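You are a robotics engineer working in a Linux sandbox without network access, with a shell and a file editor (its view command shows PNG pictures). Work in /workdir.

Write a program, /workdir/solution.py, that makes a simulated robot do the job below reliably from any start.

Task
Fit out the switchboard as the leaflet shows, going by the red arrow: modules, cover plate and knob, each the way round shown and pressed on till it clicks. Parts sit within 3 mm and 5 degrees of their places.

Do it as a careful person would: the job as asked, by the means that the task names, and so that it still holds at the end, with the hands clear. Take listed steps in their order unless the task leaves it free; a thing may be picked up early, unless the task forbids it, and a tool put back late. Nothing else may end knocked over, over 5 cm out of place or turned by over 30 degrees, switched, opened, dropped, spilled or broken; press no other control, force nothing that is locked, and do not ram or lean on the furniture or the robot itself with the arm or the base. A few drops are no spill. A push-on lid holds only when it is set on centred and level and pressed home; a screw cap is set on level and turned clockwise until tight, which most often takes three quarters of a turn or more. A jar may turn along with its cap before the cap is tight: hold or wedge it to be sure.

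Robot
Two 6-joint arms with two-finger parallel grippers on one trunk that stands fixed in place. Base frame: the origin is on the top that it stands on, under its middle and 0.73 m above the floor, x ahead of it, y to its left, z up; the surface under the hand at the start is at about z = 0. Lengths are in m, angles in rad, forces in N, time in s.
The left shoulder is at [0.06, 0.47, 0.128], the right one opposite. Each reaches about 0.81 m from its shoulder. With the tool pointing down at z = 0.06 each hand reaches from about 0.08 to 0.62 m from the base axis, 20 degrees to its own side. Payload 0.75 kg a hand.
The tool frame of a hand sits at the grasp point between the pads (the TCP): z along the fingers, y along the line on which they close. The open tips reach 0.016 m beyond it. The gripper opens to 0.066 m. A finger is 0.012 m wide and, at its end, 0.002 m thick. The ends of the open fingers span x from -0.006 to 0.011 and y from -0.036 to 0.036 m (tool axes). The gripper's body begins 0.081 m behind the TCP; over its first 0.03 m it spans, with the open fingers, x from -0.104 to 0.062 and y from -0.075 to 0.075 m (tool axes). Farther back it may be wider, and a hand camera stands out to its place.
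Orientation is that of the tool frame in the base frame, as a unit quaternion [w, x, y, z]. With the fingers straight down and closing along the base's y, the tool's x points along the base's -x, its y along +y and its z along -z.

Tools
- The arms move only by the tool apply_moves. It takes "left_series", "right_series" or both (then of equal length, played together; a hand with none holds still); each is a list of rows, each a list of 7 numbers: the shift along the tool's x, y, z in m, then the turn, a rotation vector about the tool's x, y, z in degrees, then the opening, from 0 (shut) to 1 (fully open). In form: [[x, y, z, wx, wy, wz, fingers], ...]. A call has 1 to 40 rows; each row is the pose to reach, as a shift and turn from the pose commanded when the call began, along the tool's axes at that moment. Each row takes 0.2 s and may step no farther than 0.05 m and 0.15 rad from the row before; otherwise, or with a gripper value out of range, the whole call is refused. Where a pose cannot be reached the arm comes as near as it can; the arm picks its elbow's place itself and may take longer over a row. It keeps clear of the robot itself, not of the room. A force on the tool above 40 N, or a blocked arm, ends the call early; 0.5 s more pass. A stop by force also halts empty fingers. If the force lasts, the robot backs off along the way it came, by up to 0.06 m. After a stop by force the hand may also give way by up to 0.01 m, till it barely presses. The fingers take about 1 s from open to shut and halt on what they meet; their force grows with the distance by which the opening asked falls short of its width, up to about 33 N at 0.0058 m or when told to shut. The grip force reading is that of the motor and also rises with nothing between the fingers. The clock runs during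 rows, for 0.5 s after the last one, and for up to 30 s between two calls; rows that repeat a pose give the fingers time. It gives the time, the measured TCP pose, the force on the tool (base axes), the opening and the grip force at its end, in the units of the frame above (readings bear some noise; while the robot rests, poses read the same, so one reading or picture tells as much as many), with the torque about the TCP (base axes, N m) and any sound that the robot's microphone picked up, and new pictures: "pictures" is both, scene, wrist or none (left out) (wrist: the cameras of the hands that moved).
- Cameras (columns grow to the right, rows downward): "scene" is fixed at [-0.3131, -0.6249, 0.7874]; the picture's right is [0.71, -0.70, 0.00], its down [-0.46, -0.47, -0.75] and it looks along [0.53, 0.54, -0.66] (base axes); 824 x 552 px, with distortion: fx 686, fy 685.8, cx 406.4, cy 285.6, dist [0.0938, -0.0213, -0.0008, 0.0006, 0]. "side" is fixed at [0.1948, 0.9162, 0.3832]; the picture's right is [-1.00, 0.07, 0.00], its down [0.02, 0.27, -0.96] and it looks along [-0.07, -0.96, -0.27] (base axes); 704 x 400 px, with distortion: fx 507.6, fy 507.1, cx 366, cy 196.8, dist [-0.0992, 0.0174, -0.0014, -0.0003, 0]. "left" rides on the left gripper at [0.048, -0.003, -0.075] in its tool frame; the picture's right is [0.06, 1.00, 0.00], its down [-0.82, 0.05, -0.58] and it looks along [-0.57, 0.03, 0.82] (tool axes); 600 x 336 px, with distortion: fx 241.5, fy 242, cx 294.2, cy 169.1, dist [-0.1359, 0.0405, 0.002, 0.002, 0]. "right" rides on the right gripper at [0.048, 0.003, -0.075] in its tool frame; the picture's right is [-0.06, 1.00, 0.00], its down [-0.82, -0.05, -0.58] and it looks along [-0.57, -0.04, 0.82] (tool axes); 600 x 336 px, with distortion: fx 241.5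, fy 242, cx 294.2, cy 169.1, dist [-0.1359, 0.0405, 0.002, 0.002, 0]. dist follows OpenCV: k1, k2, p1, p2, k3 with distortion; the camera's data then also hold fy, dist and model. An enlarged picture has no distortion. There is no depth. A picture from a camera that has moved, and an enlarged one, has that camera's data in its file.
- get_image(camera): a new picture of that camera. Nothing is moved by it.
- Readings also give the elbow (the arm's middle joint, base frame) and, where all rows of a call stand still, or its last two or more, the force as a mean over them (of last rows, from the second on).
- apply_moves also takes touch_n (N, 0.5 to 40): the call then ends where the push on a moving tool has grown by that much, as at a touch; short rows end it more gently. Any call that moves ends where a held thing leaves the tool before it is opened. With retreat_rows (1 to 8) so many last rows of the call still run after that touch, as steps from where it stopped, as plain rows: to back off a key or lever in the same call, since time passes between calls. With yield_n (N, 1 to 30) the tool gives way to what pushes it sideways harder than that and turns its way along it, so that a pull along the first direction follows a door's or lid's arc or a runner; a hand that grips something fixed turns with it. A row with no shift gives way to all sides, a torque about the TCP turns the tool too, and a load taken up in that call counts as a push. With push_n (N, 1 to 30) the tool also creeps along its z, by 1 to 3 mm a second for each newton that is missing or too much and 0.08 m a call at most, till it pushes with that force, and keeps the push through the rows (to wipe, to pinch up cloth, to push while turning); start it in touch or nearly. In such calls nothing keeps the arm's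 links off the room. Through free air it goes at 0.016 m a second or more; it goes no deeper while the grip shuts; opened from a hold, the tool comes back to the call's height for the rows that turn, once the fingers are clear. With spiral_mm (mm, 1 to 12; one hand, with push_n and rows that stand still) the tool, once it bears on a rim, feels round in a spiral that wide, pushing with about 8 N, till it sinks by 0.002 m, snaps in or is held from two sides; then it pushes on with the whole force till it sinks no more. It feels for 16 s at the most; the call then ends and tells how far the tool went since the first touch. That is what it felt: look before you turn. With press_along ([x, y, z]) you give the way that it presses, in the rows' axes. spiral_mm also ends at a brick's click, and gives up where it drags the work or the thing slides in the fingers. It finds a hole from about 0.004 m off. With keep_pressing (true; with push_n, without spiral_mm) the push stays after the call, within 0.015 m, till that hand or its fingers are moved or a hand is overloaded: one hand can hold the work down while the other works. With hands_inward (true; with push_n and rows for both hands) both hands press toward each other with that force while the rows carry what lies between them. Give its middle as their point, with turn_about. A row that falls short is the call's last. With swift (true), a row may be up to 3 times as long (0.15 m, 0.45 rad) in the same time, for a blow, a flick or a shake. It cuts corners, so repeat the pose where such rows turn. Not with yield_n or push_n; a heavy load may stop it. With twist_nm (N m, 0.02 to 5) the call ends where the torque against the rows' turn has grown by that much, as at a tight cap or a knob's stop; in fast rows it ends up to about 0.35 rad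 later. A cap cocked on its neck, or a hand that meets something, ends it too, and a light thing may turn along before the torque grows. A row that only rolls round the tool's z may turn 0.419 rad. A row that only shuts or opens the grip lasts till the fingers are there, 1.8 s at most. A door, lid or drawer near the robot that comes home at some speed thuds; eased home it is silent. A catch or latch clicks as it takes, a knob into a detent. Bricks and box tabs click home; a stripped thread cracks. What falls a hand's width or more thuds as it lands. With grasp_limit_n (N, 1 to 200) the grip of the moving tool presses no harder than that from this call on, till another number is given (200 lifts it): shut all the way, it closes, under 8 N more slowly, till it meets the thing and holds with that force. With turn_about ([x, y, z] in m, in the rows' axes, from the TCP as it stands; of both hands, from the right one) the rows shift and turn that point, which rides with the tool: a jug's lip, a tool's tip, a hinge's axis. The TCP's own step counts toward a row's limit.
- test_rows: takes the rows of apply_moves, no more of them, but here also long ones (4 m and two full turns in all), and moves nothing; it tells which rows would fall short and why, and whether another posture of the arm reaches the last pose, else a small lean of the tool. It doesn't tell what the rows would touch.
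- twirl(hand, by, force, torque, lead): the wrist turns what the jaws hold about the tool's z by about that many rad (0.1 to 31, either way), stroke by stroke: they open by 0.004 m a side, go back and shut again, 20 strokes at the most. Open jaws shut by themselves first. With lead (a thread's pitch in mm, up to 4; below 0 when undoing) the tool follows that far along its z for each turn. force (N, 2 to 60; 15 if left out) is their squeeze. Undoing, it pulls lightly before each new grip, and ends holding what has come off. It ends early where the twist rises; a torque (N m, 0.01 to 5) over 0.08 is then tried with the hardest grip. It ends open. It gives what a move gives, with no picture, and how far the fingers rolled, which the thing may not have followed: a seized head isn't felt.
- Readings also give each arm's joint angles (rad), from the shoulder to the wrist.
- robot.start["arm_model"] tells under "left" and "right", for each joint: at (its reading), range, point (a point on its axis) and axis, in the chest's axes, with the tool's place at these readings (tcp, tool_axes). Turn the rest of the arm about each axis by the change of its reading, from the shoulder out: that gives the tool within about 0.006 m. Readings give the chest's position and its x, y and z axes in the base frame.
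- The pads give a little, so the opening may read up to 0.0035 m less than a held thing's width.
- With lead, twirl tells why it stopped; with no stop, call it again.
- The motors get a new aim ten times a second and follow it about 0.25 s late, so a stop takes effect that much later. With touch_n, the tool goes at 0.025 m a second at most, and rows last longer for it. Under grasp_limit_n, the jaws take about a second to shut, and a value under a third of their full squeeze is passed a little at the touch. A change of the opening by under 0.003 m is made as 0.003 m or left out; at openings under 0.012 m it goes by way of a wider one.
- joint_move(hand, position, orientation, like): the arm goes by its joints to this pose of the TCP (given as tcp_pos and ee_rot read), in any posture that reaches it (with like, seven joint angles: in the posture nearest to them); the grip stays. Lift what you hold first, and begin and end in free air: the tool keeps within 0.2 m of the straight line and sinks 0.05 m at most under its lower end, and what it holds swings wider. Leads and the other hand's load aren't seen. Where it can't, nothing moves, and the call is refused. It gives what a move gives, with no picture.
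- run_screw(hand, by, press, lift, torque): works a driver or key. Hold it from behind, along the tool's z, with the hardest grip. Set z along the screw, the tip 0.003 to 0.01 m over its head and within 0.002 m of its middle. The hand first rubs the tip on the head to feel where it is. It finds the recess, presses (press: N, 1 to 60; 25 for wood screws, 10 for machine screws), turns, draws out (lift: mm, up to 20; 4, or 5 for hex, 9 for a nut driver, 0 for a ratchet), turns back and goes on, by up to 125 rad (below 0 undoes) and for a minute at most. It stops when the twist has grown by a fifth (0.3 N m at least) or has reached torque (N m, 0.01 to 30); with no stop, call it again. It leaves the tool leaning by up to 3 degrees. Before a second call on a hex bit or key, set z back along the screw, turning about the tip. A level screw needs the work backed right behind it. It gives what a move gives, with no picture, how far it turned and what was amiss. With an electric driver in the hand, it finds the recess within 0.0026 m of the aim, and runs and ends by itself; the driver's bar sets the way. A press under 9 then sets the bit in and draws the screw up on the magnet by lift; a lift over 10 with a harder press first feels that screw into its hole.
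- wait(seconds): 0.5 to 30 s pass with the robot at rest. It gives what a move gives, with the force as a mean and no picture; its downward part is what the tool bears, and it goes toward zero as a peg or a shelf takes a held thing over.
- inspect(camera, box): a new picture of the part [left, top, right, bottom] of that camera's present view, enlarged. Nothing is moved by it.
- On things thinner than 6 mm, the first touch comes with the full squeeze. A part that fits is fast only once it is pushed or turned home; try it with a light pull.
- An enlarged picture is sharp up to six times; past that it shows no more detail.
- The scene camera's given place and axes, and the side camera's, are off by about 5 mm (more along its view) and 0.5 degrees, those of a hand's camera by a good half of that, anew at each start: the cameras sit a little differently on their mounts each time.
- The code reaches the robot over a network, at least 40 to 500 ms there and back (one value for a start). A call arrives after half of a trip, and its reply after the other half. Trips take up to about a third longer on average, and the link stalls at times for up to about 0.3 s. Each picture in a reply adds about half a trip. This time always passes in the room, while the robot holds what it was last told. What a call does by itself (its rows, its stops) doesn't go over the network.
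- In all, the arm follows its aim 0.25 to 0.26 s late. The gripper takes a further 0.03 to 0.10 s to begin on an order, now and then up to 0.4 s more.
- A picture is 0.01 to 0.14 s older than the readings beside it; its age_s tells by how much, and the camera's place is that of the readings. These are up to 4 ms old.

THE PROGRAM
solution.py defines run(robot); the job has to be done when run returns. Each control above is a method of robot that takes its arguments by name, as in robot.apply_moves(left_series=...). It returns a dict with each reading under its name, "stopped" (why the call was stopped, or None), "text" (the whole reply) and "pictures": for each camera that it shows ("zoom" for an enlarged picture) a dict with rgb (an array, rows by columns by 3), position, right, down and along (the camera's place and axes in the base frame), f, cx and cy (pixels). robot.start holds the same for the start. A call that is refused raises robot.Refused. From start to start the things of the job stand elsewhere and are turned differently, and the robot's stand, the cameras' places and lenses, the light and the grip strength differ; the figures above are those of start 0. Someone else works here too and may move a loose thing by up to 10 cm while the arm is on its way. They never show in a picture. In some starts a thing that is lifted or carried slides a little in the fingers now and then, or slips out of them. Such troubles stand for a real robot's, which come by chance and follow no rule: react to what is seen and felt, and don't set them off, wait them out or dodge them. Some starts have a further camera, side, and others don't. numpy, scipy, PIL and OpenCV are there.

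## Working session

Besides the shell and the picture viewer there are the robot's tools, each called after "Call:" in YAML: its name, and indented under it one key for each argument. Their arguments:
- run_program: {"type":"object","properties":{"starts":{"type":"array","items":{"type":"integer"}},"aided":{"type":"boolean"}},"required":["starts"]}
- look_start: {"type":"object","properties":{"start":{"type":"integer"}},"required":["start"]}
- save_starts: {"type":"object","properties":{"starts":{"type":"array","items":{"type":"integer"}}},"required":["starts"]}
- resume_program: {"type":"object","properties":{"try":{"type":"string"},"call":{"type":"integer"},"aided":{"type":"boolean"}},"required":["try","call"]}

Start 0 reads:
time_s: 0.0
left_tcp_pos: [0.3737, 0.4235, 0.2576]
left_ee_rot: [-0.007, 0.0, 1.0, 0.003]
left_ft_force: [0.0, -0.2, 0.1]
left_torque: [-0.05, 0.04, 0.02]
left_width: 0.066
left_gripper_force: 0.0
left_joint angles: [0.148, -0.127, 0.0, 1.618, -0.003, 1.667, 0.148]
left_elbow: [0.081, 0.467, 0.433]
right_tcp_pos: [0.3954, -0.4693, 0.2031]
right_ee_rot: [-0.007, 0.0, 1.0, 0.0]
right_ft_force: [-0.3, -0.4, -0.5]
right_torque: [-0.05, 0.0, 0.02]
right_width: 0.066
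right_gripper_force: 0.0
right_joint angles: [0.002, -0.066, 0.0, 1.731, 0.0, 1.491, 0.002]
right_elbow: [0.0999, -0.47, 0.4311]
chest position: [-0.0, -0.0001, 0.128]
chest axes: [[1.0, 0.0, 0.0], [0.0, 1.0, 0.0], [0.0, 0.0, 1.0]]
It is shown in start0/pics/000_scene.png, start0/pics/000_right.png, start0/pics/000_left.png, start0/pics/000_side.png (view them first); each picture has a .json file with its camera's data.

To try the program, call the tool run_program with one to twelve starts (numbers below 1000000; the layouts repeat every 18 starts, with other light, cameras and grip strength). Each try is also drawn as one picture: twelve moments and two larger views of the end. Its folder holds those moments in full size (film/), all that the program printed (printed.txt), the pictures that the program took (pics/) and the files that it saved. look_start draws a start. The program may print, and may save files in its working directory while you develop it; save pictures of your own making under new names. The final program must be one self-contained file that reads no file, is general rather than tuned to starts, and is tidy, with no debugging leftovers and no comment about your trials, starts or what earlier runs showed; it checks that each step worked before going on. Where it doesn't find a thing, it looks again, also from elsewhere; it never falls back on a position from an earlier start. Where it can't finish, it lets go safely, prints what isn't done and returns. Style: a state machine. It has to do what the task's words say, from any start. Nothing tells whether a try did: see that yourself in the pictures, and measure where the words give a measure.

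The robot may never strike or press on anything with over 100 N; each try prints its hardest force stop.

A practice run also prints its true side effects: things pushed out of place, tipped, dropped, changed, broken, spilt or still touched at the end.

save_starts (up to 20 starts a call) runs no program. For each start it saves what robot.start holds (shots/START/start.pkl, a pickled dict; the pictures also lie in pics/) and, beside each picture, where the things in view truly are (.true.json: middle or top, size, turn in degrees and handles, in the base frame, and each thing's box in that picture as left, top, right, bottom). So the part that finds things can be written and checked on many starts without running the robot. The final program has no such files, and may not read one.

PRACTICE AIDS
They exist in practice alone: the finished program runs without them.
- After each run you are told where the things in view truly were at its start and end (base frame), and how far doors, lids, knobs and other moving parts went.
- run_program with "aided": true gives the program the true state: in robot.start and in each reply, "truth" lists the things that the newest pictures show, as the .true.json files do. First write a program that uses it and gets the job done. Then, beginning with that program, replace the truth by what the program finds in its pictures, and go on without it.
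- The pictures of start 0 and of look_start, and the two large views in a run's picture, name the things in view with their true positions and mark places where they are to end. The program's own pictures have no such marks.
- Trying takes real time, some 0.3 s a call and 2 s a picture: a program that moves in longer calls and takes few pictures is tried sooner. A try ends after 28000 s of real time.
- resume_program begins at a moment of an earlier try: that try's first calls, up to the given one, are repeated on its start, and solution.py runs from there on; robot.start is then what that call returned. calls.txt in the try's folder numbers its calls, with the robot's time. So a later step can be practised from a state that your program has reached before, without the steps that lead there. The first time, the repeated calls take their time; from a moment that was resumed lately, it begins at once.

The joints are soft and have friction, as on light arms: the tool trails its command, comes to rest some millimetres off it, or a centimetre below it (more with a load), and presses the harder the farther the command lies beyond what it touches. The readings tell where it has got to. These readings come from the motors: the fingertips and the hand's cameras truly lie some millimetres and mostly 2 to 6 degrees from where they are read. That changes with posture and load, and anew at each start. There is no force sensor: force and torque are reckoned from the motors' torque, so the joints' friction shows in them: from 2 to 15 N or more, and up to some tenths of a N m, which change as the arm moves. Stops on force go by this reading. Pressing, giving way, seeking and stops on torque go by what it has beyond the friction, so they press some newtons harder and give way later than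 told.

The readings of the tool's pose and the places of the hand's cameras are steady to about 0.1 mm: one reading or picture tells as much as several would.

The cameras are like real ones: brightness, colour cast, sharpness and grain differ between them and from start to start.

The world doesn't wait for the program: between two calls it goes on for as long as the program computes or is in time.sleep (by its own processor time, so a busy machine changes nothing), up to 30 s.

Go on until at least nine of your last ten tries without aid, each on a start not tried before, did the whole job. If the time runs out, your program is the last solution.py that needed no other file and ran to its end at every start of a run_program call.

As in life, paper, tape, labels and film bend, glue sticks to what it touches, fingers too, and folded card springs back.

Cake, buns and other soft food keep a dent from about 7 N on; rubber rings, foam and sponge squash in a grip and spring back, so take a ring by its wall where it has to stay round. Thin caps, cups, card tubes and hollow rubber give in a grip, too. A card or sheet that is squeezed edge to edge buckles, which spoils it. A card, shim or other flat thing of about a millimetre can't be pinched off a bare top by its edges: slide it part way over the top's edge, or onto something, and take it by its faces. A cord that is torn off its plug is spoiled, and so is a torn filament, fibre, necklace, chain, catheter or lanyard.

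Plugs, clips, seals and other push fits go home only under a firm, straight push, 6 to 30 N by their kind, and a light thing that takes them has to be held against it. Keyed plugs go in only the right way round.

```bash
cd /workdir; ls -laR . | head -50; cat start0/pics/*.json; nproc; free -g; python3 -c "import cv2, scipy, numpy; print(cv2.__version__, scipy.__version__, numpy.__version__)"
```

```text
.:
total 16
drwxr-xr-x  4 agent agent 4096 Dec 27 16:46 .
drwxr-xr-x 22 root  root  4096 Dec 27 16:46 ..
drwxr-xr-x  2 agent agent 4096 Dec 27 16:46 pics
drwxr-xr-x  3 agent agent 4096 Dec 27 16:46 start0

./pics:
total 8
drwxr-xr-x 2 agent agent 4096 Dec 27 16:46 .
drwxr-xr-x 4 agent agent 4096 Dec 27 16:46 ..

./start0:
total 12
drwxr-xr-x 3 agent agent 4096 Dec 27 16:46 .
drwxr-xr-x 4 agent agent 4096 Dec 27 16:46 ..
drwxr-xr-x 2 agent agent 4096 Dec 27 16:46 pics

./start0/pics:
total 1456
drwxr-xr-x 2 agent agent   4096 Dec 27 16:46 .
drwxr-xr-x 3 agent agent   4096 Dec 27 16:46 ..
-rw-r--r-- 1 agent agent    273 Jan  1  1970 000_left.json
-rw-r--r-- 1 agent agent 219878 Jan  1  1970 000_left.png
-rw-r--r-- 1 agent agent    275 Jan  1  1970 000_right.json
-rw-r--r-- 1 agent agent 213269 Jan  1  1970 000_right.png
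-rw-r--r-- 1 agent agent    275 Jan  1  1970 000_scene.json
-rw-r--r-- 1 agent agent 669464 Jan  1  1970 000_scene.png
-rw-r--r-- 1 agent agent    276 Jan  1  1970 000_side.json
-rw-r--r-- 1 agent agent 355179 Jan  1  1970 000_side.png
{"position": [0.3272, 0.4199, 0.3342], "right": [-0.0595, 0.9982, 0.0068], "down": [0.8248, 0.0454, 0.5636], "along": [0.5623, 0.0392, -0.826], "f": 241.5, "cx": 294.2, "cy": 169.1, "fy": 242.0, "dist": [-0.1359, 0.0405, 0.002, 0.002, 0], "model": "radial", "age_s": 0.036}{"position": [0.3501, -0.4657, 0.2797], "right": [0.0604, 0.9982, 0.0001], "down": [0.8248, -0.0499, 0.5632], "along": [0.5622, -0.034, -0.8263], "f": 241.5, "cx": 294.2, "cy": 169.1, "fy": 242.0, "dist": [-0.1359, 0.0405, 0.002, 0.002, 0], "model": "radial", "age_s": 0.021}{"position": [-0.3131, -0.6249, 0.7874], "right": [0.7117, -0.7024, 0.0], "down": [-0.461, -0.4671, -0.7545], "along": [0.53, 0.537, -0.6563], "f": 686.0, "cx": 406.4, "cy": 285.6, "fy": 685.8, "dist": [0.0938, -0.0213, -0.0008, 0.0006, 0], "model": "radial", "age_s": 0.036}{"position": [0.1948, 0.9162, 0.3832], "right": [-0.9972, 0.0748, 0.0], "down": [0.0203, 0.2711, -0.9623], "along": [-0.072, -0.9596, -0.2719], "f": 507.6, "cx": 366.0, "cy": 196.8, "fy": 507.1, "dist": [-0.0992, 0.0174, -0.0014, -0.0003, 0], "model": "radial", "age_s": 0.08}2
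               total        used        free      shared  buff/cache   available
Mem:               3           0           3           0           0           3
Swap:              0           0           0
4.12.0 1.16.1 2.3.5
```

View /workdir/start0/pics/000_scene.png

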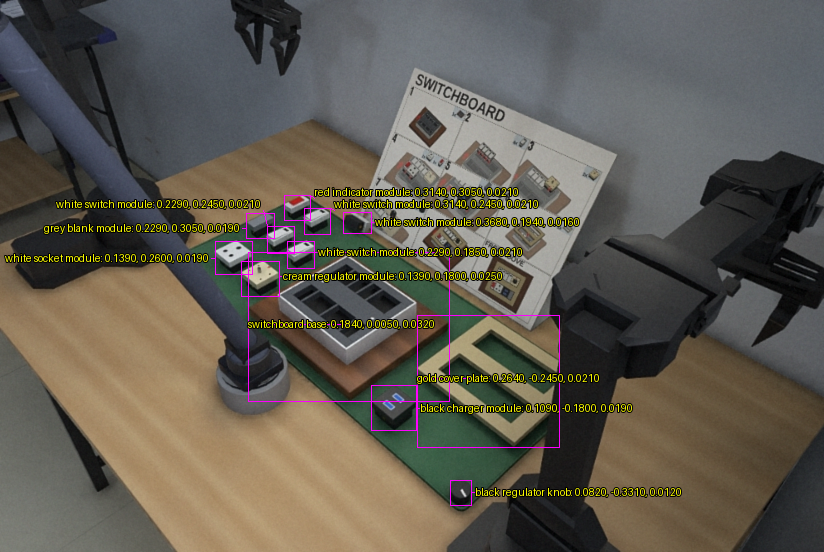

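View /workdir/start0/pics/000_right.png

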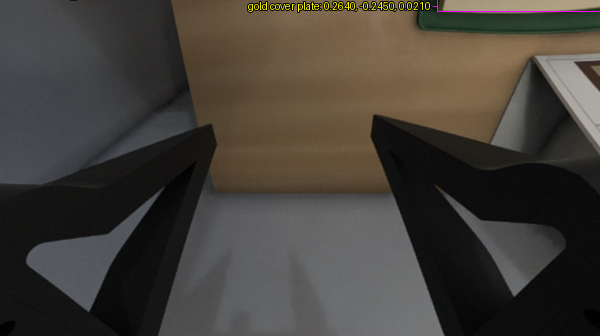

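View /workdir/start0/pics/000_left.png

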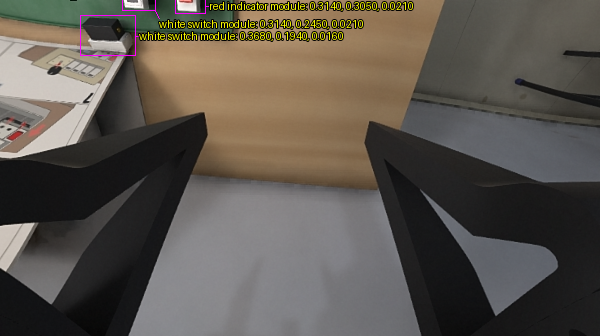

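View /workdir/start0/pics/000_side.png

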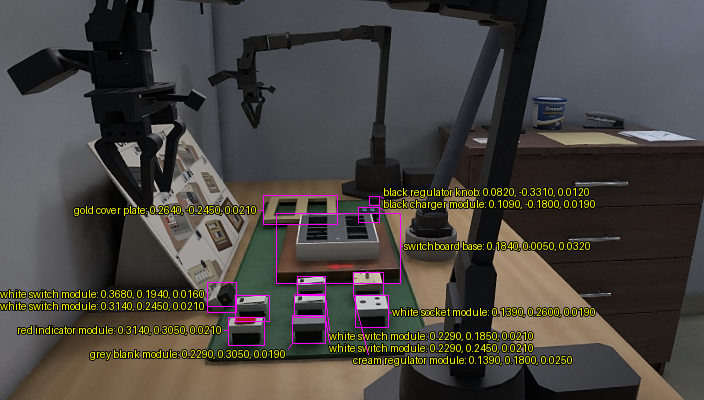

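Call:
save_starts:
  starts: [0,1,2,3,4,5,6,7,8,9,10,11,12,13,14,15,16,17]

```text
shots/0: start.pkl, pics/000_scene.true.json, pics/000_right.true.json, pics/000_left.true.json, pics/000_side.true.json
shots/1: start.pkl, pics/000_scene.true.json, pics/000_right.true.json, pics/000_left.true.json, pics/000_side.true.json
shots/2: start.pkl, pics/000_scene.true.json, pics/000_right.true.json, pics/000_left.true.json, pics/000_side.true.json
shots/3: start.pkl, pics/000_scene.true.json, pics/000_right.true.json, pics/000_left.true.json, pics/000_side.true.json
shots/4: start.pkl, pics/000_scene.true.json, pics/000_right.true.json, pics/000_left.true.json, pics/000_side.true.json
shots/5: start.pkl, pics/000_scene.true.json, pics/000_right.true.json, pics/000_left.true.json, pics/000_side.true.json
shots/6: start.pkl, pics/000_scene.true.json, pics/000_right.true.json, pics/000_left.true.json, pics/000_side.true.json
shots/7: start.pkl, pics/000_scene.true.json, pics/000_right.true.json, pics/000_left.true.json, pics/000_side.true.json
shots/8: start.pkl, pics/000_scene.true.json, pics/000_right.true.json, pics/000_left.true.json, pics/000_side.true.json
shots/9: start.pkl, pics/000_scene.true.json, pics/000_right.true.json, pics/000_left.true.json, pics/000_side.true.json
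shots/10: start.pkl, pics/000_scene.true.json, pics/000_right.true.json, pics/000_left.true.json, pics/000_side.true.json
shots/11: start.pkl, pics/000_scene.true.json, pics/000_right.true.json, pics/000_left.true.json, pics/000_side.true.json
shots/12: start.pkl, pics/000_scene.true.json, pics/000_right.true.json, pics/000_left.true.json, pics/000_side.true.json
shots/13: start.pkl, pics/000_scene.true.json, pics/000_right.true.json, pics/000_left.true.json, pics/000_side.true.json
shots/14: start.pkl, pics/000_scene.true.json, pics/000_right.true.json, pics/000_left.true.json, pics/000_side.true.json
shots/15: start.pkl, pics/000_scene.true.json, pics/000_right.true.json, pics/000_left.true.json, pics/000_side.true.json
shots/16: start.pkl, pics/000_scene.true.json, pics/000_right.true.json, pics/000_left.true.json, pics/000_side.true.json
shots/17: start.pkl, pics/000_scene.true.json, pics/000_right.true.json, pics/000_left.true.json, pics/000_side.true.json
```

```bash
cd /workdir; ls shots/0 shots/0/pics; cat shots/0/pics/000_scene.true.json; python3 -c "
import pickle
d=pickle.load(open('shots/0/start.pkl','rb'))
for k,v in d.items():
    if k!='pictures': print(k, v)
for k,v in d['pictures'].items(): print(k,{a:(b if a!='rgb' else b.shape) for a,b in v.items()})
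"
```

```text
shots/0:
pics
start.pkl

shots/0/pics:
000_left.json
000_left.png
000_left.true.json
000_right.json
000_right.png
000_right.true.json
000_scene.json
000_scene.png
000_scene.true.json
000_side.json
000_side.png
000_side.true.json
{"time_s": 0.0, "things": [{"name": "switchboard base", "centre": [0.184, 0.005, 0.032], "size": [0.25, 0.21, 0.056], "yaw": -90.0, "tilt": 0, "foot_top_z": [0.004, 0.06], "box": [248, 252, 449, 401]}, {"name": "white switch module", "centre": [0.368, 0.194, 0.016], "size": [0.022, 0.045, 0.034], "yaw": 0.0, "tilt": 116, "foot_top_z": [-0.002, 0.033], "box": [343, 212, 371, 233]}, {"name": "white switch module", "centre": [0.314, 0.245, 0.021], "size": [0.022, 0.045, 0.034], "yaw": -90.0, "tilt": 0, "foot_top_z": [0.004, 0.038], "box": [304, 208, 330, 234]}, {"name": "white switch module", "centre": [0.229, 0.185, 0.021], "size": [0.022, 0.045, 0.034], "yaw": -90.0, "tilt": 0, "foot_top_z": [0.004, 0.038], "box": [287, 241, 314, 268]}, {"name": "white switch module", "centre": [0.229, 0.245, 0.021], "size": [0.022, 0.045, 0.034], "yaw": -90.0, "tilt": 0, "foot_top_z": [0.004, 0.038], "box": [267, 226, 294, 253]}, {"name": "red indicator module", "centre": [0.314, 0.305, 0.021], "size": [0.022, 0.045, 0.033], "yaw": -90.0, "tilt": 0, "foot_top_z": [0.004, 0.037], "box": [284, 195, 310, 220]}, {"name": "grey blank module", "centre": [0.229, 0.305, 0.019], "size": [0.022, 0.045, 0.03], "yaw": -90.0, "tilt": 0, "foot_top_z": [0.004, 0.034], "box": [246, 213, 274, 238]}, {"name": "white socket module", "centre": [0.139, 0.26, 0.019], "size": [0.044, 0.045, 0.03], "yaw": -90.0, "tilt": 0, "foot_top_z": [0.004, 0.034], "box": [215, 241, 252, 274]}, {"name": "black charger module", "centre": [0.109, -0.18, 0.019], "size": [0.044, 0.045, 0.03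], "yaw": -90.0, "tilt": 0, "foot_top_z": [0.004, 0.034], "box": [371, 385, 416, 430]}, {"name": "cream regulator module", "centre": [0.139, 0.18, 0.025], "size": [0.044, 0.045, 0.041], "yaw": -90.0, "tilt": 0, "foot_top_z": [0.004, 0.045], "box": [241, 261, 279, 296]}, {"name": "gold cover plate", "centre": [0.264, -0.245, 0.021], "size": [0.184, 0.164, 0.01], "yaw": -90.0, "tilt": 0, "foot_top_z": [0.016, 0.026], "box": [417, 315, 559, 447]}, {"name": "black regulator knob", "centre": [0.082, -0.331, 0.012], "size": [0.027, 0.027, 0.016], "yaw": 161.0, "tilt": 0, "foot_top_z": [0.004, 0.02], "box": [450, 480, 471, 505]}]}stopped None
text time_s: 0.0
left_tcp_pos: [0.3737, 0.4235, 0.2576]
left_ee_rot: [-0.007, 0.0, 1.0, 0.003]
left_ft_force: [0.0, -0.2, 0.1]
left_torque: [-0.05, 0.04, 0.02]
left_width: 0.066
left_gripper_force: 0.0
left_joint angles: [0.148, -0.127, 0.0, 1.618, -0.003, 1.667, 0.148]
left_elbow: [0.081, 0.467, 0.433]
right_tcp_pos: [0.3954, -0.4693, 0.2031]
right_ee_rot: [-0.007, 0.0, 1.0, 0.0]
right_ft_force: [-0.3, -0.4, -0.5]
right_torque: [-0.05, 0.0, 0.02]
right_width: 0.066
right_gripper_force: 0.0
right_joint angles: [0.002, -0.066, 0.0, 1.731, 0.0, 1.491, 0.002]
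right_elbow: [0.0999, -0.47, 0.4311]
chest position: [-0.0, -0.0001, 0.128]
chest axes: [[1.0, 0.0, 0.0], [0.0, 1.0, 0.0], [0.0, 0.0, 1.0]]
time_s 0.0
left_tcp_pos [0.3737, 0.4235, 0.2576]
left_ee_rot [-0.007, 0.0, 1.0, 0.003]
left_ft_force [0.0, -0.2, 0.1]
left_torque [-0.05, 0.04, 0.02]
left_width 0.066
left_gripper_force 0.0
left_joint angles [0.148, -0.127, 0.0, 1.618, -0.003, 1.667, 0.148]
left_elbow [0.081, 0.467, 0.433]
right_tcp_pos [0.3954, -0.4693, 0.2031]
right_ee_rot [-0.007, 0.0, 1.0, 0.0]
right_ft_force [-0.3, -0.4, -0.5]
right_torque [-0.05, 0.0, 0.02]
right_width 0.066
right_gripper_force 0.0
right_joint angles [0.002, -0.066, 0.0, 1.731, 0.0, 1.491, 0.002]
right_elbow [0.0999, -0.47, 0.4311]
chest position [-0.0, -0.0001, 0.128]
chest axes [[1.0, 0.0, 0.0], [0.0, 1.0, 0.0], [0.0, 0.0, 1.0]]
arm_model {'left': {'at': [0.14888, -0.12689, 0.0, 1.6174, -0.00262, 1.66627, 0.14765], 'range': [[-3.05433, 3.05433], [-1.81514, 1.22173], [0.0, 0.0], [0.03491, 3.10669], [-3.05433, 3.05433], [-1.8326, 2.19911], [-3.05433, 3.05433]], 'point': [[0.06, 0.47, -0.048], [0.06, 0.47, 0.0], [0.06, 0.47, 0.0], [0.0809, 0.4669, 0.3052], [0.278, 0.4373, 0.3212], [0.3766, 0.4225, 0.3292], [0.3751, 0.423, 0.2245]], 'axis': [[0.0, 0.0, -1.0], [0.1483, 0.9889, 0.0], [0.0, 0.0, 0.0], [0.1483, 0.9889, 0.0], [-0.9857, 0.1479, -0.0803], [0.1481, 0.989, 0.0026], [0.0146, -0.0049, 0.9999]], 'slides': [False, False, False, False, False, False, False], 'tcp': [0.3737, 0.4235, 0.1295], 'tool_axes': [[-0.9999, 0.0002, 0.0138], [0.0002, 1.0, 0.0049], [-0.0138, 0.0049, -0.9999]]}, 'right': {'at': [0.00244, -0.06562, 0.0, 1.73084, -0.00035, 1.49103, 0.00209], 'range': [[-3.05433, 3.05433], [-1.81514, 1.22173], [0.0, 0.0], [0.03491, 3.10669], [-3.05433, 3.05433], [-1.8326, 2.19911], [-3.05433,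 3.05433]], 'point': [[0.06, -0.47, -0.048], [0.06, -0.47, 0.0], [0.06, -0.47, 0.0], [0.0997, -0.4699, 0.3033], [0.2988, -0.4694, 0.2844], [0.3984, -0.4692, 0.275], [0.3969, -0.4692, 0.1703]], 'axis': [[0.0, 0.0, 1.0], [-0.0024, 1.0, 0.0], [0.0, 0.0, 0.0], [-0.0024, 1.0, 0.0], [0.9955, 0.0024, -0.0943], [-0.0025, 1.0, -0.0003], [-0.0147, -0.0004, -0.9999]], 'slides': [False, False, False, False, False, False, False], 'tcp': [0.3955, -0.4692, 0.0753], 'tool_axes': [[-0.9999, 0.0005, 0.0139], [0.0005, 1.0, -0.0004], [-0.0139, -0.0004, -0.9999]]}}
scene {'position': array([-0.3131, -0.6249,  0.7874]), 'right': array([ 0.7117, -0.7024,  0.    ]), 'down': array([-0.461 , -0.4671, -0.7545]), 'along': array([ 0.53  ,  0.537 , -0.6563]), 'f': 686.0, 'cx': 406.4, 'cy': 285.6, 'fy': 685.8, 'dist': array([ 0.0938, -0.0213, -0.0008,  0.0006,  0.    ]), 'model': 'radial', 'age_s': 0.036, 'rgb': (552, 824, 3)}
right {'position': array([ 0.3501, -0.4657,  0.2797]), 'right': array([6.040e-02, 9.982e-01, 1.000e-04]), 'down': array([ 0.8248, -0.0499,  0.5632]), 'along': array([ 0.5622, -0.034 , -0.8263]), 'f': 241.5, 'cx': 294.2, 'cy': 169.1, 'fy': 242.0, 'dist': array([-0.1359,  0.0405,  0.002 ,  0.002 ,  0.    ]), 'model': 'radial', 'age_s': 0.021, 'rgb': (336, 600, 3)}
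left {'position': array([0.3272, 0.4199, 0.3342]), 'right': array([-0.0595,  0.9982,  0.0068]), 'down': array([0.8248, 0.0454, 0.5636]), 'along': array([ 0.5623,  0.0392, -0.826 ]), 'f': 241.5, 'cx': 294.2, 'cy': 169.1, 'fy': 242.0, 'dist': array([-0.1359,  0.0405,  0.002 ,  0.002 ,  0.    ]), 'model': 'radial', 'age_s': 0.036, 'rgb': (336, 600, 3)}
side {'position': array([0.1948, 0.9162, 0.3832]), 'right': array([-0.9972,  0.0748,  0.    ]), 'down': array([ 0.0203,  0.2711, -0.9623]), 'along': array([-0.072 , -0.9596, -0.2719]), 'f': 507.6, 'cx': 366.0, 'cy': 196.8, 'fy': 507.1, 'dist': array([-0.0992,  0.0174, -0.0014, -0.0003,  0.    ]), 'model': 'radial', 'age_s': 0.08, 'rgb': (400, 704, 3)}
```

View /workdir/shots/0/pics/000_scene.png

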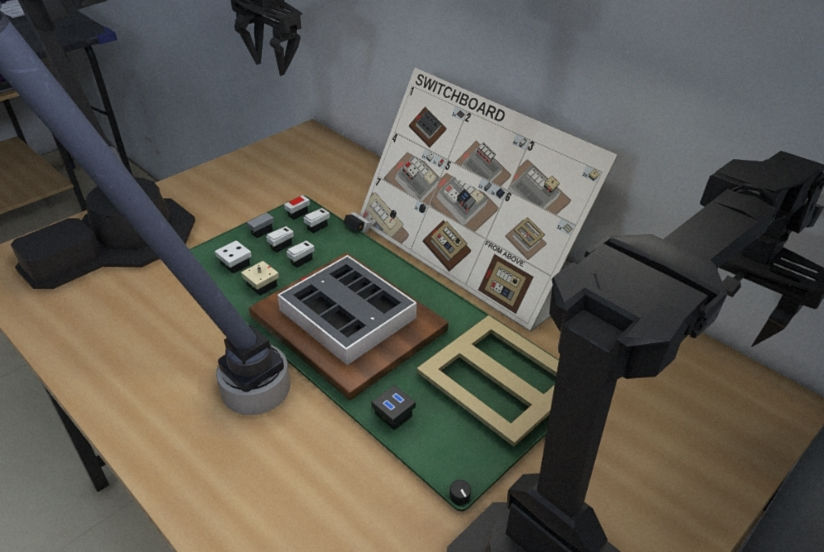

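```bash
cd /workdir; python3 -c "
import json,glob
for s in range(18):
    seen={}
    for c in ['scene','side','left','right']:
        try: t=json.load(open(f'shots/{s}/pics/000_{c}.true.json'))
        except Exception as e: continue
        for th in t['things']:
            seen[(th['name'],tuple(th['centre']))]=th
    print('---',s)
    for k,th in seen.items(): print('  ',th['name'],th['centre'],th['size'],th['yaw'],th['tilt'],th['foot_top_z'], {a:b for a,b in th.items() if a not in ('name','centre','size','yaw','tilt','foot_top_z','box')})
"
python3 -c "
from PIL import Image
for k in range(3):
    W=Image.new('RGB',(824*2,552*3))
    for i in range(6):
        W.paste(Image.open(f'/workdir/shots/{k*6+i}/pics/000_scene.png'),((i%2)*824,(i//2)*552))
    W.save(f'/workdir/pics/m{k}.png')
"
```

```text
--- 0
   switchboard base [0.184, 0.005, 0.032] [0.25, 0.21, 0.056] -90.0 0 [0.004, 0.06] {}
   white switch module [0.368, 0.194, 0.016] [0.022, 0.045, 0.034] 0.0 116 [-0.002, 0.033] {}
   white switch module [0.314, 0.245, 0.021] [0.022, 0.045, 0.034] -90.0 0 [0.004, 0.038] {}
   white switch module [0.229, 0.185, 0.021] [0.022, 0.045, 0.034] -90.0 0 [0.004, 0.038] {}
   white switch module [0.229, 0.245, 0.021] [0.022, 0.045, 0.034] -90.0 0 [0.004, 0.038] {}
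   red indicator module [0.314, 0.305, 0.021] [0.022, 0.045, 0.033] -90.0 0 [0.004, 0.037] {}
   grey blank module [0.229, 0.305, 0.019] [0.022, 0.045, 0.03] -90.0 0 [0.004, 0.034] {}
   white socket module [0.139, 0.26, 0.019] [0.044, 0.045, 0.03] -90.0 0 [0.004, 0.034] {}
   black charger module [0.109, -0.18, 0.019] [0.044, 0.045, 0.03] -90.0 0 [0.004, 0.034] {}
   cream regulator module [0.139, 0.18, 0.025] [0.044, 0.045, 0.041] -90.0 0 [0.004, 0.045] {}
   gold cover plate [0.264, -0.245, 0.021] [0.184, 0.164, 0.01] -90.0 0 [0.016, 0.026] {}
   black regulator knob [0.082, -0.331, 0.012] [0.027, 0.027, 0.016] 161.0 0 [0.004, 0.02] {}
--- 1
   switchboard base [0.185, 0.004, 0.032] [0.25, 0.21, 0.056] -89.0 0 [0.004, 0.06] {}
   white switch module [0.337, 0.11, 0.015] [0.022, 0.045, 0.034] 167.0 83 [0.002, 0.028] {}
   white switch module [0.312, 0.246, 0.021] [0.022, 0.045, 0.034] -89.0 0 [0.004, 0.038] {}
   white switch module [0.228, 0.184, 0.021] [0.022, 0.045, 0.034] -89.0 0 [0.004, 0.038] {}
   white switch module [0.227, 0.244, 0.021] [0.022, 0.045, 0.034] -89.0 0 [0.004, 0.038] {}
   red indicator module [0.311, 0.306, 0.021] [0.022, 0.045, 0.033] -89.0 0 [0.004, 0.037] {}
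   grey blank module [0.226, 0.304, 0.019] [0.022, 0.045, 0.03] -89.0 0 [0.004, 0.034] {}
   white socket module [0.137, 0.258, 0.019] [0.044, 0.045, 0.03] -89.0 0 [0.004, 0.034] {}
   black charger module [0.112, -0.182, 0.019] [0.044, 0.045, 0.03] -89.0 0 [0.004, 0.034] {}
   cream regulator module [0.138, 0.178, 0.025] [0.044, 0.045, 0.041] -89.0 0 [0.004, 0.045] {}
   gold cover plate [0.268, -0.245, 0.021] [0.184, 0.164, 0.01] -89.0 0 [0.016, 0.026] {}
   black regulator knob [0.148, -0.326, 0.012] [0.027, 0.027, 0.016] -7.0 0 [0.004, 0.02] {}
--- 2
   switchboard base [0.184, 0.005, 0.032] [0.25, 0.21, 0.056] -90.0 0 [0.004, 0.06] {}
   white switch module [0.342, 0.161, 0.015] [0.022, 0.045, 0.034] 4.0 83 [0.002, 0.028] {}
   white switch module [0.314, 0.245, 0.021] [0.022, 0.045, 0.034] -90.0 0 [0.004, 0.038] {}
   white switch module [0.229, 0.185, 0.021] [0.022, 0.045, 0.034] -90.0 0 [0.004, 0.038] {}
   white switch module [0.229, 0.245, 0.021] [0.022, 0.045, 0.034] -90.0 0 [0.004, 0.038] {}
   red indicator module [0.314, 0.305, 0.021] [0.022, 0.045, 0.033] -90.0 0 [0.004, 0.037] {}
   grey blank module [0.229, 0.305, 0.019] [0.022, 0.045, 0.03] -90.0 0 [0.004, 0.034] {}
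   white socket module [0.139, 0.26, 0.019] [0.044, 0.045, 0.03] -90.0 0 [0.004, 0.034] {}
   black charger module [0.0, -0.181, 0.015] [0.044, 0.045, 0.03] 160.0 0 [0.0, 0.03] {}
   cream regulator module [0.139, 0.18, 0.025] [0.044, 0.045, 0.041] -90.0 0 [0.004, 0.045] {}
   gold cover plate [0.264, -0.245, 0.021] [0.184, 0.164, 0.01] -90.0 0 [0.016, 0.026] {}
   black regulator knob [0.107, -0.332, 0.012] [0.027, 0.027, 0.016] -21.0 0 [0.004, 0.02] {}
   switchboard leaflet [0.483, 0.054, 0.133] [0.42, 0.193, 0.265] -91.0 0 [0.0, 0.265] {}
--- 3
   switchboard base [0.184, 0.005, 0.032] [0.25, 0.21, 0.056] -90.0 0 [0.004, 0.06] {}
   white switch module [0.314, 0.185, 0.021] [0.022, 0.045, 0.034] -90.0 0 [0.004, 0.038] {}
   white switch module [0.314, 0.245, 0.021] [0.022, 0.045, 0.034] -90.0 0 [0.004, 0.038] {}
   white switch module [0.229, 0.185, 0.021] [0.022, 0.045, 0.034] -90.0 0 [0.004, 0.038] {}
   white switch module [0.229, 0.245, 0.021] [0.022, 0.045, 0.034] -90.0 0 [0.004, 0.038] {}
   red indicator module [0.314, 0.305, 0.021] [0.022, 0.045, 0.033] -90.0 0 [0.004, 0.037] {}
   grey blank module [0.229, 0.305, 0.019] [0.022, 0.045, 0.03] -90.0 0 [0.004, 0.034] {}
   white socket module [0.139, 0.26, 0.019] [0.044, 0.045, 0.03] -90.0 0 [0.004, 0.034] {}
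   black charger module [0.109, -0.18, 0.019] [0.044, 0.045, 0.03] -90.0 0 [0.004, 0.034] {}
   cream regulator module [0.139, 0.18, 0.025] [0.044, 0.045, 0.041] -90.0 0 [0.004, 0.045] {}
   gold cover plate [0.264, -0.245, 0.021] [0.184, 0.164, 0.01] -90.0 0 [0.016, 0.026] {}
   black regulator knob [0.109, -0.265, 0.012] [0.027, 0.027, 0.016] -90.0 0 [0.004, 0.02] {}
--- 4
   switchboard base [0.184, 0.005, 0.032] [0.25, 0.21, 0.056] -90.0 0 [0.004, 0.06] {}
   white switch module [0.348, 0.168, 0.016] [0.022, 0.045, 0.034] -175.0 95 [0.004, 0.028] {}
   white switch module [0.314, 0.245, 0.021] [0.022, 0.045, 0.034] -90.0 0 [0.004, 0.038] {}
   white switch module [0.229, 0.185, 0.021] [0.022, 0.045, 0.034] -90.0 0 [0.004, 0.038] {}
   white switch module [0.229, 0.245, 0.021] [0.022, 0.045, 0.034] -90.0 0 [0.004, 0.038] {}
   red indicator module [0.314, 0.305, 0.021] [0.022, 0.045, 0.033] -90.0 0 [0.004, 0.037] {}
   grey blank module [0.229, 0.305, 0.019] [0.022, 0.045, 0.03] -90.0 0 [0.004, 0.034] {}
   white socket module [0.139, 0.26, 0.019] [0.044, 0.045, 0.03] -90.0 0 [0.004, 0.034] {}
   black charger module [0.109, -0.18, 0.019] [0.044, 0.045, 0.03] -90.0 0 [0.004, 0.034] {}
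   cream regulator module [0.139, 0.18, 0.025] [0.044, 0.045, 0.041] -90.0 0 [0.004, 0.045] {}
   gold cover plate [0.264, -0.245, 0.021] [0.184, 0.164, 0.01] -90.0 0 [0.016, 0.026] {}
   black regulator knob [0.081, -0.328, 0.012] [0.027, 0.027, 0.016] -54.0 0 [0.004, 0.02] {}
   switchboard leaflet [0.481, 0.0, 0.133] [0.42, 0.193, 0.265] -90.0 0 [0.0, 0.265] {}
--- 5
   switchboard base [0.184, 0.005, 0.032] [0.25, 0.21, 0.056] -90.0 0 [0.004, 0.06] {}
   white switch module [0.314, 0.185, 0.021] [0.022, 0.045, 0.034] -90.0 0 [0.004, 0.038] {}
   white switch module [0.314, 0.245, 0.021] [0.022, 0.045, 0.034] -90.0 0 [0.004, 0.038] {}
   white switch module [0.229, 0.185, 0.021] [0.022, 0.045, 0.034] -90.0 0 [0.004, 0.038] {}
   white switch module [0.229, 0.245, 0.021] [0.022, 0.045, 0.034] -90.0 0 [0.004, 0.038] {}
   red indicator module [0.314, 0.305, 0.021] [0.022, 0.045, 0.033] -90.0 0 [0.004, 0.037] {}
   grey blank module [0.229, 0.305, 0.019] [0.022, 0.045, 0.03] -90.0 0 [0.004, 0.034] {}
   white socket module [0.139, 0.26, 0.019] [0.044, 0.045, 0.03] -90.0 0 [0.004, 0.034] {}
   black charger module [0.109, -0.18, 0.019] [0.044, 0.045, 0.03] -90.0 0 [0.004, 0.034] {}
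   cream regulator module [0.139, 0.18, 0.025] [0.044, 0.045, 0.041] -90.0 0 [0.004, 0.045] {}
   gold cover plate [0.264, -0.245, 0.021] [0.184, 0.164, 0.01] -90.0 0 [0.016, 0.026] {}
   black regulator knob [-0.013, -0.278, 0.008] [0.027, 0.027, 0.016] 137.0 0 [0.0, 0.016] {}
   switchboard leaflet [0.484, 0.0, 0.133] [0.42, 0.193, 0.265] -91.0 0 [0.0, 0.265] {}
--- 6
   switchboard base [0.184, 0.005, 0.032] [0.25, 0.21, 0.056] -90.0 0 [0.004, 0.06] {}
   white switch module [0.314, 0.185, 0.021] [0.022, 0.045, 0.034] -90.0 0 [0.004, 0.038] {}
   white switch module [0.314, 0.245, 0.021] [0.022, 0.045, 0.034] -90.0 0 [0.004, 0.038] {}
   white switch module [0.229, 0.185, 0.021] [0.022, 0.045, 0.034] -90.0 0 [0.004, 0.038] {}
   white switch module [0.229, 0.245, 0.021] [0.022, 0.045, 0.034] -90.0 0 [0.004, 0.038] {}
   red indicator module [0.314, 0.305, 0.021] [0.022, 0.045, 0.033] -90.0 0 [0.004, 0.037] {}
   grey blank module [0.229, 0.305, 0.019] [0.022, 0.045, 0.03] -90.0 0 [0.004, 0.034] {}
   white socket module [0.139, 0.26, 0.019] [0.044, 0.045, 0.03] -90.0 0 [0.004, 0.034] {}
   black charger module [0.109, -0.18, 0.019] [0.044, 0.045, 0.03] -90.0 0 [0.004, 0.034] {}
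   cream regulator module [0.139, 0.18, 0.025] [0.044, 0.045, 0.041] -90.0 0 [0.004, 0.045] {}
   gold cover plate [0.264, -0.245, 0.021] [0.184, 0.164, 0.01] -90.0 0 [0.016, 0.026] {}
   black regulator knob [-0.053, -0.207, 0.008] [0.027, 0.027, 0.016] 56.0 0 [0.0, 0.016] {}
--- 7
   switchboard base [0.184, 0.005, 0.032] [0.25, 0.21, 0.056] -90.0 0 [0.004, 0.06] {}
   white switch module [0.332, 0.097, 0.015] [0.022, 0.045, 0.034] 140.0 83 [0.002, 0.028] {}
   white switch module [0.314, 0.245, 0.021] [0.022, 0.045, 0.034] -90.0 0 [0.004, 0.038] {}
   white switch module [0.229, 0.185, 0.021] [0.022, 0.045, 0.034] -90.0 0 [0.004, 0.038] {}
   white switch module [0.229, 0.245, 0.021] [0.022, 0.045, 0.034] -90.0 0 [0.004, 0.038] {}
   red indicator module [0.314, 0.305, 0.021] [0.022, 0.045, 0.033] -90.0 0 [0.004, 0.037] {}
   grey blank module [0.229, 0.305, 0.019] [0.022, 0.045, 0.03] -90.0 0 [0.004, 0.034] {}
   white socket module [0.139, 0.26, 0.019] [0.044, 0.045, 0.03] -90.0 0 [0.004, 0.034] {}
   black charger module [0.109, -0.18, 0.019] [0.044, 0.045, 0.03] -90.0 0 [0.004, 0.034] {}
   cream regulator module [0.139, 0.18, 0.025] [0.044, 0.045, 0.041] -90.0 0 [0.004, 0.045] {}
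   gold cover plate [0.264, -0.245, 0.021] [0.184, 0.164, 0.01] -90.0 0 [0.016, 0.026] {}
   black regulator knob [0.109, -0.265, 0.012] [0.027, 0.027, 0.016] -90.0 0 [0.004, 0.02] {}
--- 8
   switchboard base [0.184, 0.005, 0.032] [0.25, 0.21, 0.056] -90.0 0 [0.004, 0.06] {}
   white switch module [0.314, 0.185, 0.021] [0.022, 0.045, 0.034] -90.0 0 [0.004, 0.038] {}
   white switch module [0.314, 0.245, 0.021] [0.022, 0.045, 0.034] -90.0 0 [0.004, 0.038] {}
   white switch module [0.229, 0.185, 0.021] [0.022, 0.045, 0.034] -90.0 0 [0.004, 0.038] {}
   white switch module [0.229, 0.245, 0.021] [0.022, 0.045, 0.034] -90.0 0 [0.004, 0.038] {}
   red indicator module [0.314, 0.305, 0.021] [0.022, 0.045, 0.033] -90.0 0 [0.004, 0.037] {}
   grey blank module [0.229, 0.305, 0.019] [0.022, 0.045, 0.03] -90.0 0 [0.004, 0.034] {}
   white socket module [0.139, 0.26, 0.019] [0.044, 0.045, 0.03] -90.0 0 [0.004, 0.034] {}
   black charger module [0.109, -0.18, 0.019] [0.044, 0.045, 0.03] -90.0 0 [0.004, 0.034] {}
   cream regulator module [0.139, 0.18, 0.025] [0.044, 0.045, 0.041] -90.0 0 [0.004, 0.045] {}
   gold cover plate [0.264, -0.245, 0.021] [0.184, 0.164, 0.01] -90.0 0 [0.016, 0.026] {}
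   black regulator knob [0.109, -0.265, 0.012] [0.027, 0.027, 0.016] -90.0 0 [0.004, 0.02] {}
--- 9
   switchboard base [0.184, 0.005, 0.032] [0.25, 0.21, 0.056] -90.0 0 [0.004, 0.06] {}
   white switch module [0.341, 0.196, 0.016] [0.022, 0.045, 0.034] 140.0 95 [0.004, 0.029] {}
   white switch module [0.314, 0.245, 0.021] [0.022, 0.045, 0.034] -90.0 0 [0.004, 0.038] {}
   white switch module [0.229, 0.185, 0.021] [0.022, 0.045, 0.034] -90.0 0 [0.004, 0.038] {}
   white switch module [0.229, 0.245, 0.021] [0.022, 0.045, 0.034] -90.0 0 [0.004, 0.038] {}
   red indicator module [0.314, 0.305, 0.021] [0.022, 0.045, 0.033] -90.0 0 [0.004, 0.037] {}
   grey blank module [0.229, 0.305, 0.019] [0.022, 0.045, 0.03] -90.0 0 [0.004, 0.034] {}
   white socket module [0.139, 0.26, 0.019] [0.044, 0.045, 0.03] -90.0 0 [0.004, 0.034] {}
   black charger module [0.109, -0.18, 0.019] [0.044, 0.045, 0.03] -90.0 0 [0.004, 0.034] {}
   cream regulator module [0.139, 0.18, 0.025] [0.044, 0.045, 0.041] -90.0 0 [0.004, 0.045] {}
   gold cover plate [0.264, -0.245, 0.021] [0.184, 0.164, 0.01] -90.0 0 [0.016, 0.026] {}
   black regulator knob [0.008, -0.239, 0.008] [0.027, 0.027, 0.016] 46.0 0 [0.0, 0.016] {}
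--- 10
   switchboard base [0.184, 0.005, 0.032] [0.25, 0.21, 0.056] -90.0 0 [0.004, 0.06] {}
   white switch module [0.336, 0.162, 0.015] [0.022, 0.045, 0.034] -99.0 83 [0.002, 0.028] {}
   white switch module [0.314, 0.245, 0.021] [0.022, 0.045, 0.034] -90.0 0 [0.004, 0.038] {}
   white switch module [0.229, 0.185, 0.021] [0.022, 0.045, 0.034] -90.0 0 [0.004, 0.038] {}
   white switch module [0.229, 0.245, 0.021] [0.022, 0.045, 0.034] -90.0 0 [0.004, 0.038] {}
   red indicator module [0.314, 0.305, 0.021] [0.022, 0.045, 0.033] -90.0 0 [0.004, 0.037] {}
   grey blank module [0.229, 0.305, 0.019] [0.022, 0.045, 0.03] -90.0 0 [0.004, 0.034] {}
   white socket module [0.139, 0.26, 0.019] [0.044, 0.045, 0.03] -90.0 0 [0.004, 0.034] {}
   black charger module [0.109, -0.18, 0.019] [0.044, 0.045, 0.03] -90.0 0 [0.004, 0.034] {}
   cream regulator module [0.139, 0.18, 0.025] [0.044, 0.045, 0.041] -90.0 0 [0.004, 0.045] {}
   gold cover plate [0.264, -0.245, 0.021] [0.184, 0.164, 0.01] -90.0 0 [0.016, 0.026] {}
   black regulator knob [0.109, -0.265, 0.012] [0.027, 0.027, 0.016] -90.0 0 [0.004, 0.02] {}
--- 11
   switchboard base [0.184, 0.005, 0.032] [0.25, 0.21, 0.056] -90.0 0 [0.004, 0.06] {}
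   white switch module [0.314, 0.185, 0.021] [0.022, 0.045, 0.034] -90.0 0 [0.004, 0.038] {}
   white switch module [0.314, 0.245, 0.021] [0.022, 0.045, 0.034] -90.0 0 [0.004, 0.038] {}
   white switch module [0.229, 0.185, 0.021] [0.022, 0.045, 0.034] -90.0 0 [0.004, 0.038] {}
   white switch module [0.229, 0.245, 0.021] [0.022, 0.045, 0.034] -90.0 0 [0.004, 0.038] {}
   red indicator module [0.314, 0.305, 0.021] [0.022, 0.045, 0.033] -90.0 0 [0.004, 0.037] {}
   grey blank module [0.229, 0.305, 0.019] [0.022, 0.045, 0.03] -90.0 0 [0.004, 0.034] {}
   white socket module [0.139, 0.26, 0.019] [0.044, 0.045, 0.03] -90.0 0 [0.004, 0.034] {}
   black charger module [0.109, -0.18, 0.019] [0.044, 0.045, 0.03] -90.0 0 [0.004, 0.034] {}
   cream regulator module [0.139, 0.18, 0.025] [0.044, 0.045, 0.041] -90.0 0 [0.004, 0.045] {}
   gold cover plate [0.264, -0.245, 0.021] [0.184, 0.164, 0.01] -90.0 0 [0.016, 0.026] {}
   black regulator knob [-0.05, -0.236, 0.008] [0.027, 0.027, 0.016] -178.0 0 [0.0, 0.016] {}
--- 12
   switchboard base [0.184, 0.005, 0.032] [0.25, 0.21, 0.056] -90.0 0 [0.004, 0.06] {}
   white switch module [0.314, 0.185, 0.021] [0.022, 0.045, 0.034] -90.0 0 [0.004, 0.038] {}
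   white switch module [0.314, 0.245, 0.021] [0.022, 0.045, 0.034] -90.0 0 [0.004, 0.038] {}
   white switch module [0.229, 0.185, 0.021] [0.022, 0.045, 0.034] -90.0 0 [0.004, 0.038] {}
   white switch module [0.229, 0.245, 0.021] [0.022, 0.045, 0.034] -90.0 0 [0.004, 0.038] {}
   red indicator module [0.314, 0.305, 0.021] [0.022, 0.045, 0.033] -90.0 0 [0.004, 0.037] {}
   grey blank module [0.229, 0.305, 0.019] [0.022, 0.045, 0.03] -90.0 0 [0.004, 0.034] {}
   white socket module [0.139, 0.26, 0.019] [0.044, 0.045, 0.03] -90.0 0 [0.004, 0.034] {}
   black charger module [0.109, -0.18, 0.019] [0.044, 0.045, 0.03] -90.0 0 [0.004, 0.034] {}
   cream regulator module [0.03, 0.092, 0.021] [0.044, 0.045, 0.041] 179.0 0 [0.0, 0.041] {}
   gold cover plate [0.264, -0.245, 0.021] [0.184, 0.164, 0.01] -90.0 0 [0.016, 0.026] {}
   black regulator knob [0.11, -0.326, 0.012] [0.027, 0.027, 0.016] 75.0 0 [0.004, 0.02] {}
   switchboard leaflet [0.481, 0.0, 0.133] [0.42, 0.193, 0.265] -90.0 0 [0.0, 0.265] {}
--- 13
   switchboard base [0.184, 0.005, 0.032] [0.25, 0.21, 0.056] -90.0 0 [0.004, 0.06] {}
   white switch module [0.314, 0.185, 0.021] [0.022, 0.045, 0.034] -90.0 0 [0.004, 0.038] {}
   white switch module [0.314, 0.245, 0.021] [0.022, 0.045, 0.034] -90.0 0 [0.004, 0.038] {}
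   white switch module [0.229, 0.185, 0.021] [0.022, 0.045, 0.034] -90.0 0 [0.004, 0.038] {}
   white switch module [0.229, 0.245, 0.021] [0.022, 0.045, 0.034] -90.0 0 [0.004, 0.038] {}
   red indicator module [0.314, 0.305, 0.021] [0.022, 0.045, 0.033] -90.0 0 [0.004, 0.037] {}
   grey blank module [0.229, 0.305, 0.019] [0.022, 0.045, 0.03] -90.0 0 [0.004, 0.034] {}
   white socket module [0.139, 0.26, 0.019] [0.044, 0.045, 0.03] -90.0 0 [0.004, 0.034] {}
   black charger module [0.109, -0.18, 0.019] [0.044, 0.045, 0.03] -90.0 0 [0.004, 0.034] {}
   cream regulator module [0.139, 0.18, 0.025] [0.044, 0.045, 0.041] -90.0 0 [0.004, 0.045] {}
   gold cover plate [0.264, -0.245, 0.021] [0.184, 0.164, 0.01] -90.0 0 [0.016, 0.026] {}
   black regulator knob [0.109, -0.265, 0.012] [0.027, 0.027, 0.016] -90.0 0 [0.004, 0.02] {}
--- 14
   switchboard base [0.184, 0.005, 0.032] [0.25, 0.21, 0.056] -90.0 0 [0.004, 0.06] {}
   white switch module [0.314, 0.185, 0.021] [0.022, 0.045, 0.034] -90.0 0 [0.004, 0.038] {}
   white switch module [0.314, 0.245, 0.021] [0.022, 0.045, 0.034] -90.0 0 [0.004, 0.038] {}
   white switch module [0.229, 0.185, 0.021] [0.022, 0.045, 0.034] -90.0 0 [0.004, 0.038] {}
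   white switch module [0.229, 0.245, 0.021] [0.022, 0.045, 0.034] -90.0 0 [0.004, 0.038] {}
   red indicator module [0.314, 0.305, 0.021] [0.022, 0.045, 0.033] -90.0 0 [0.004, 0.037] {}
   grey blank module [0.229, 0.305, 0.019] [0.022, 0.045, 0.03] -90.0 0 [0.004, 0.034] {}
   white socket module [0.139, 0.26, 0.019] [0.044, 0.045, 0.03] -90.0 0 [0.004, 0.034] {}
   black charger module [0.109, -0.18, 0.019] [0.044, 0.045, 0.03] -90.0 0 [0.004, 0.034] {}
   cream regulator module [0.004, 0.181, 0.021] [0.044, 0.045, 0.041] -148.0 0 [0.0, 0.041] {}
   gold cover plate [0.264, -0.245, 0.021] [0.184, 0.164, 0.01] -90.0 0 [0.016, 0.026] {}
   black regulator knob [0.015, -0.313, 0.008] [0.027, 0.027, 0.016] 146.0 0 [0.0, 0.016] {}
--- 15
   switchboard base [0.184, 0.005, 0.032] [0.25, 0.21, 0.056] -90.0 0 [0.004, 0.06] {}
   white switch module [0.334, 0.084, 0.015] [0.022, 0.045, 0.034] 144.0 83 [0.002, 0.028] {}
   white switch module [0.314, 0.245, 0.021] [0.022, 0.045, 0.034] -90.0 0 [0.004, 0.038] {}
   white switch module [0.229, 0.185, 0.021] [0.022, 0.045, 0.034] -90.0 0 [0.004, 0.038] {}
   white switch module [0.229, 0.245, 0.021] [0.022, 0.045, 0.034] -90.0 0 [0.004, 0.038] {}
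   red indicator module [0.314, 0.305, 0.021] [0.022, 0.045, 0.033] -90.0 0 [0.004, 0.037] {}
   grey blank module [0.229, 0.305, 0.019] [0.022, 0.045, 0.03] -90.0 0 [0.004, 0.034] {}
   white socket module [0.139, 0.26, 0.019] [0.044, 0.045, 0.03] -90.0 0 [0.004, 0.034] {}
   black charger module [0.109, -0.18, 0.019] [0.044, 0.045, 0.03] -90.0 0 [0.004, 0.034] {}
   cream regulator module [0.139, 0.18, 0.025] [0.044, 0.045, 0.041] -90.0 0 [0.004, 0.045] {}
   gold cover plate [0.264, -0.245, 0.021] [0.184, 0.164, 0.01] -90.0 0 [0.016, 0.026] {}
   black regulator knob [0.048, -0.328, 0.008] [0.027, 0.027, 0.016] 65.0 0 [0.0, 0.016] {}
--- 16
   switchboard base [0.184, 0.005, 0.032] [0.25, 0.21, 0.056] -90.0 0 [0.004, 0.06] {}
   white switch module [0.314, 0.185, 0.021] [0.022, 0.045, 0.034] -90.0 0 [0.004, 0.038] {}
   white switch module [0.314, 0.245, 0.021] [0.022, 0.045, 0.034] -90.0 0 [0.004, 0.038] {}
   white switch module [0.229, 0.185, 0.021] [0.022, 0.045, 0.034] -90.0 0 [0.004, 0.038] {}
   white switch module [0.229, 0.245, 0.021] [0.022, 0.045, 0.034] -90.0 0 [0.004, 0.038] {}
   red indicator module [0.314, 0.305, 0.021] [0.022, 0.045, 0.033] -90.0 0 [0.004, 0.037] {}
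   grey blank module [0.229, 0.305, 0.019] [0.022, 0.045, 0.03] -90.0 0 [0.004, 0.034] {}
   white socket module [0.139, 0.26, 0.019] [0.044, 0.045, 0.03] -90.0 0 [0.004, 0.034] {}
   black charger module [0.109, -0.18, 0.019] [0.044, 0.045, 0.03] -90.0 0 [0.004, 0.034] {}
   cream regulator module [0.025, 0.107, 0.021] [0.044, 0.045, 0.041] -13.0 0 [0.0, 0.041] {}
   gold cover plate [0.264, -0.245, 0.021] [0.184, 0.164, 0.01] -90.0 0 [0.016, 0.026] {}
   black regulator knob [-0.033, -0.263, 0.008] [0.027, 0.027, 0.016] 18.0 0 [0.0, 0.016] {}
   switchboard leaflet [0.488, 0.027, 0.133] [0.42, 0.193, 0.265] -90.0 0 [0.0, 0.265] {}
--- 17
   switchboard base [0.184, 0.005, 0.032] [0.25, 0.21, 0.056] -90.0 0 [0.004, 0.06] {}
   white switch module [0.342, 0.127, 0.016] [0.022, 0.045, 0.034] 179.0 92 [0.004, 0.028] {}
   white switch module [0.314, 0.245, 0.021] [0.022, 0.045, 0.034] -90.0 0 [0.004, 0.038] {}
   white switch module [0.229, 0.185, 0.021] [0.022, 0.045, 0.034] -90.0 0 [0.004, 0.038] {}
   white switch module [0.229, 0.245, 0.021] [0.022, 0.045, 0.034] -90.0 0 [0.004, 0.038] {}
   red indicator module [0.314, 0.305, 0.021] [0.022, 0.045, 0.033] -90.0 0 [0.004, 0.037] {}
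   grey blank module [0.229, 0.305, 0.019] [0.022, 0.045, 0.03] -90.0 0 [0.004, 0.034] {}
   white socket module [0.139, 0.26, 0.019] [0.044, 0.045, 0.03] -90.0 0 [0.004, 0.034] {}
   black charger module [0.109, -0.18, 0.019] [0.044, 0.045, 0.03] -90.0 0 [0.004, 0.034] {}
   cream regulator module [0.139, 0.18, 0.025] [0.044, 0.045, 0.041] -90.0 0 [0.004, 0.045] {}
   gold cover plate [0.264, -0.245, 0.021] [0.184, 0.164, 0.01] -90.0 0 [0.016, 0.026] {}
   black regulator knob [-0.032, -0.256, 0.008] [0.027, 0.027, 0.016] 84.0 0 [0.0, 0.016] {}
```

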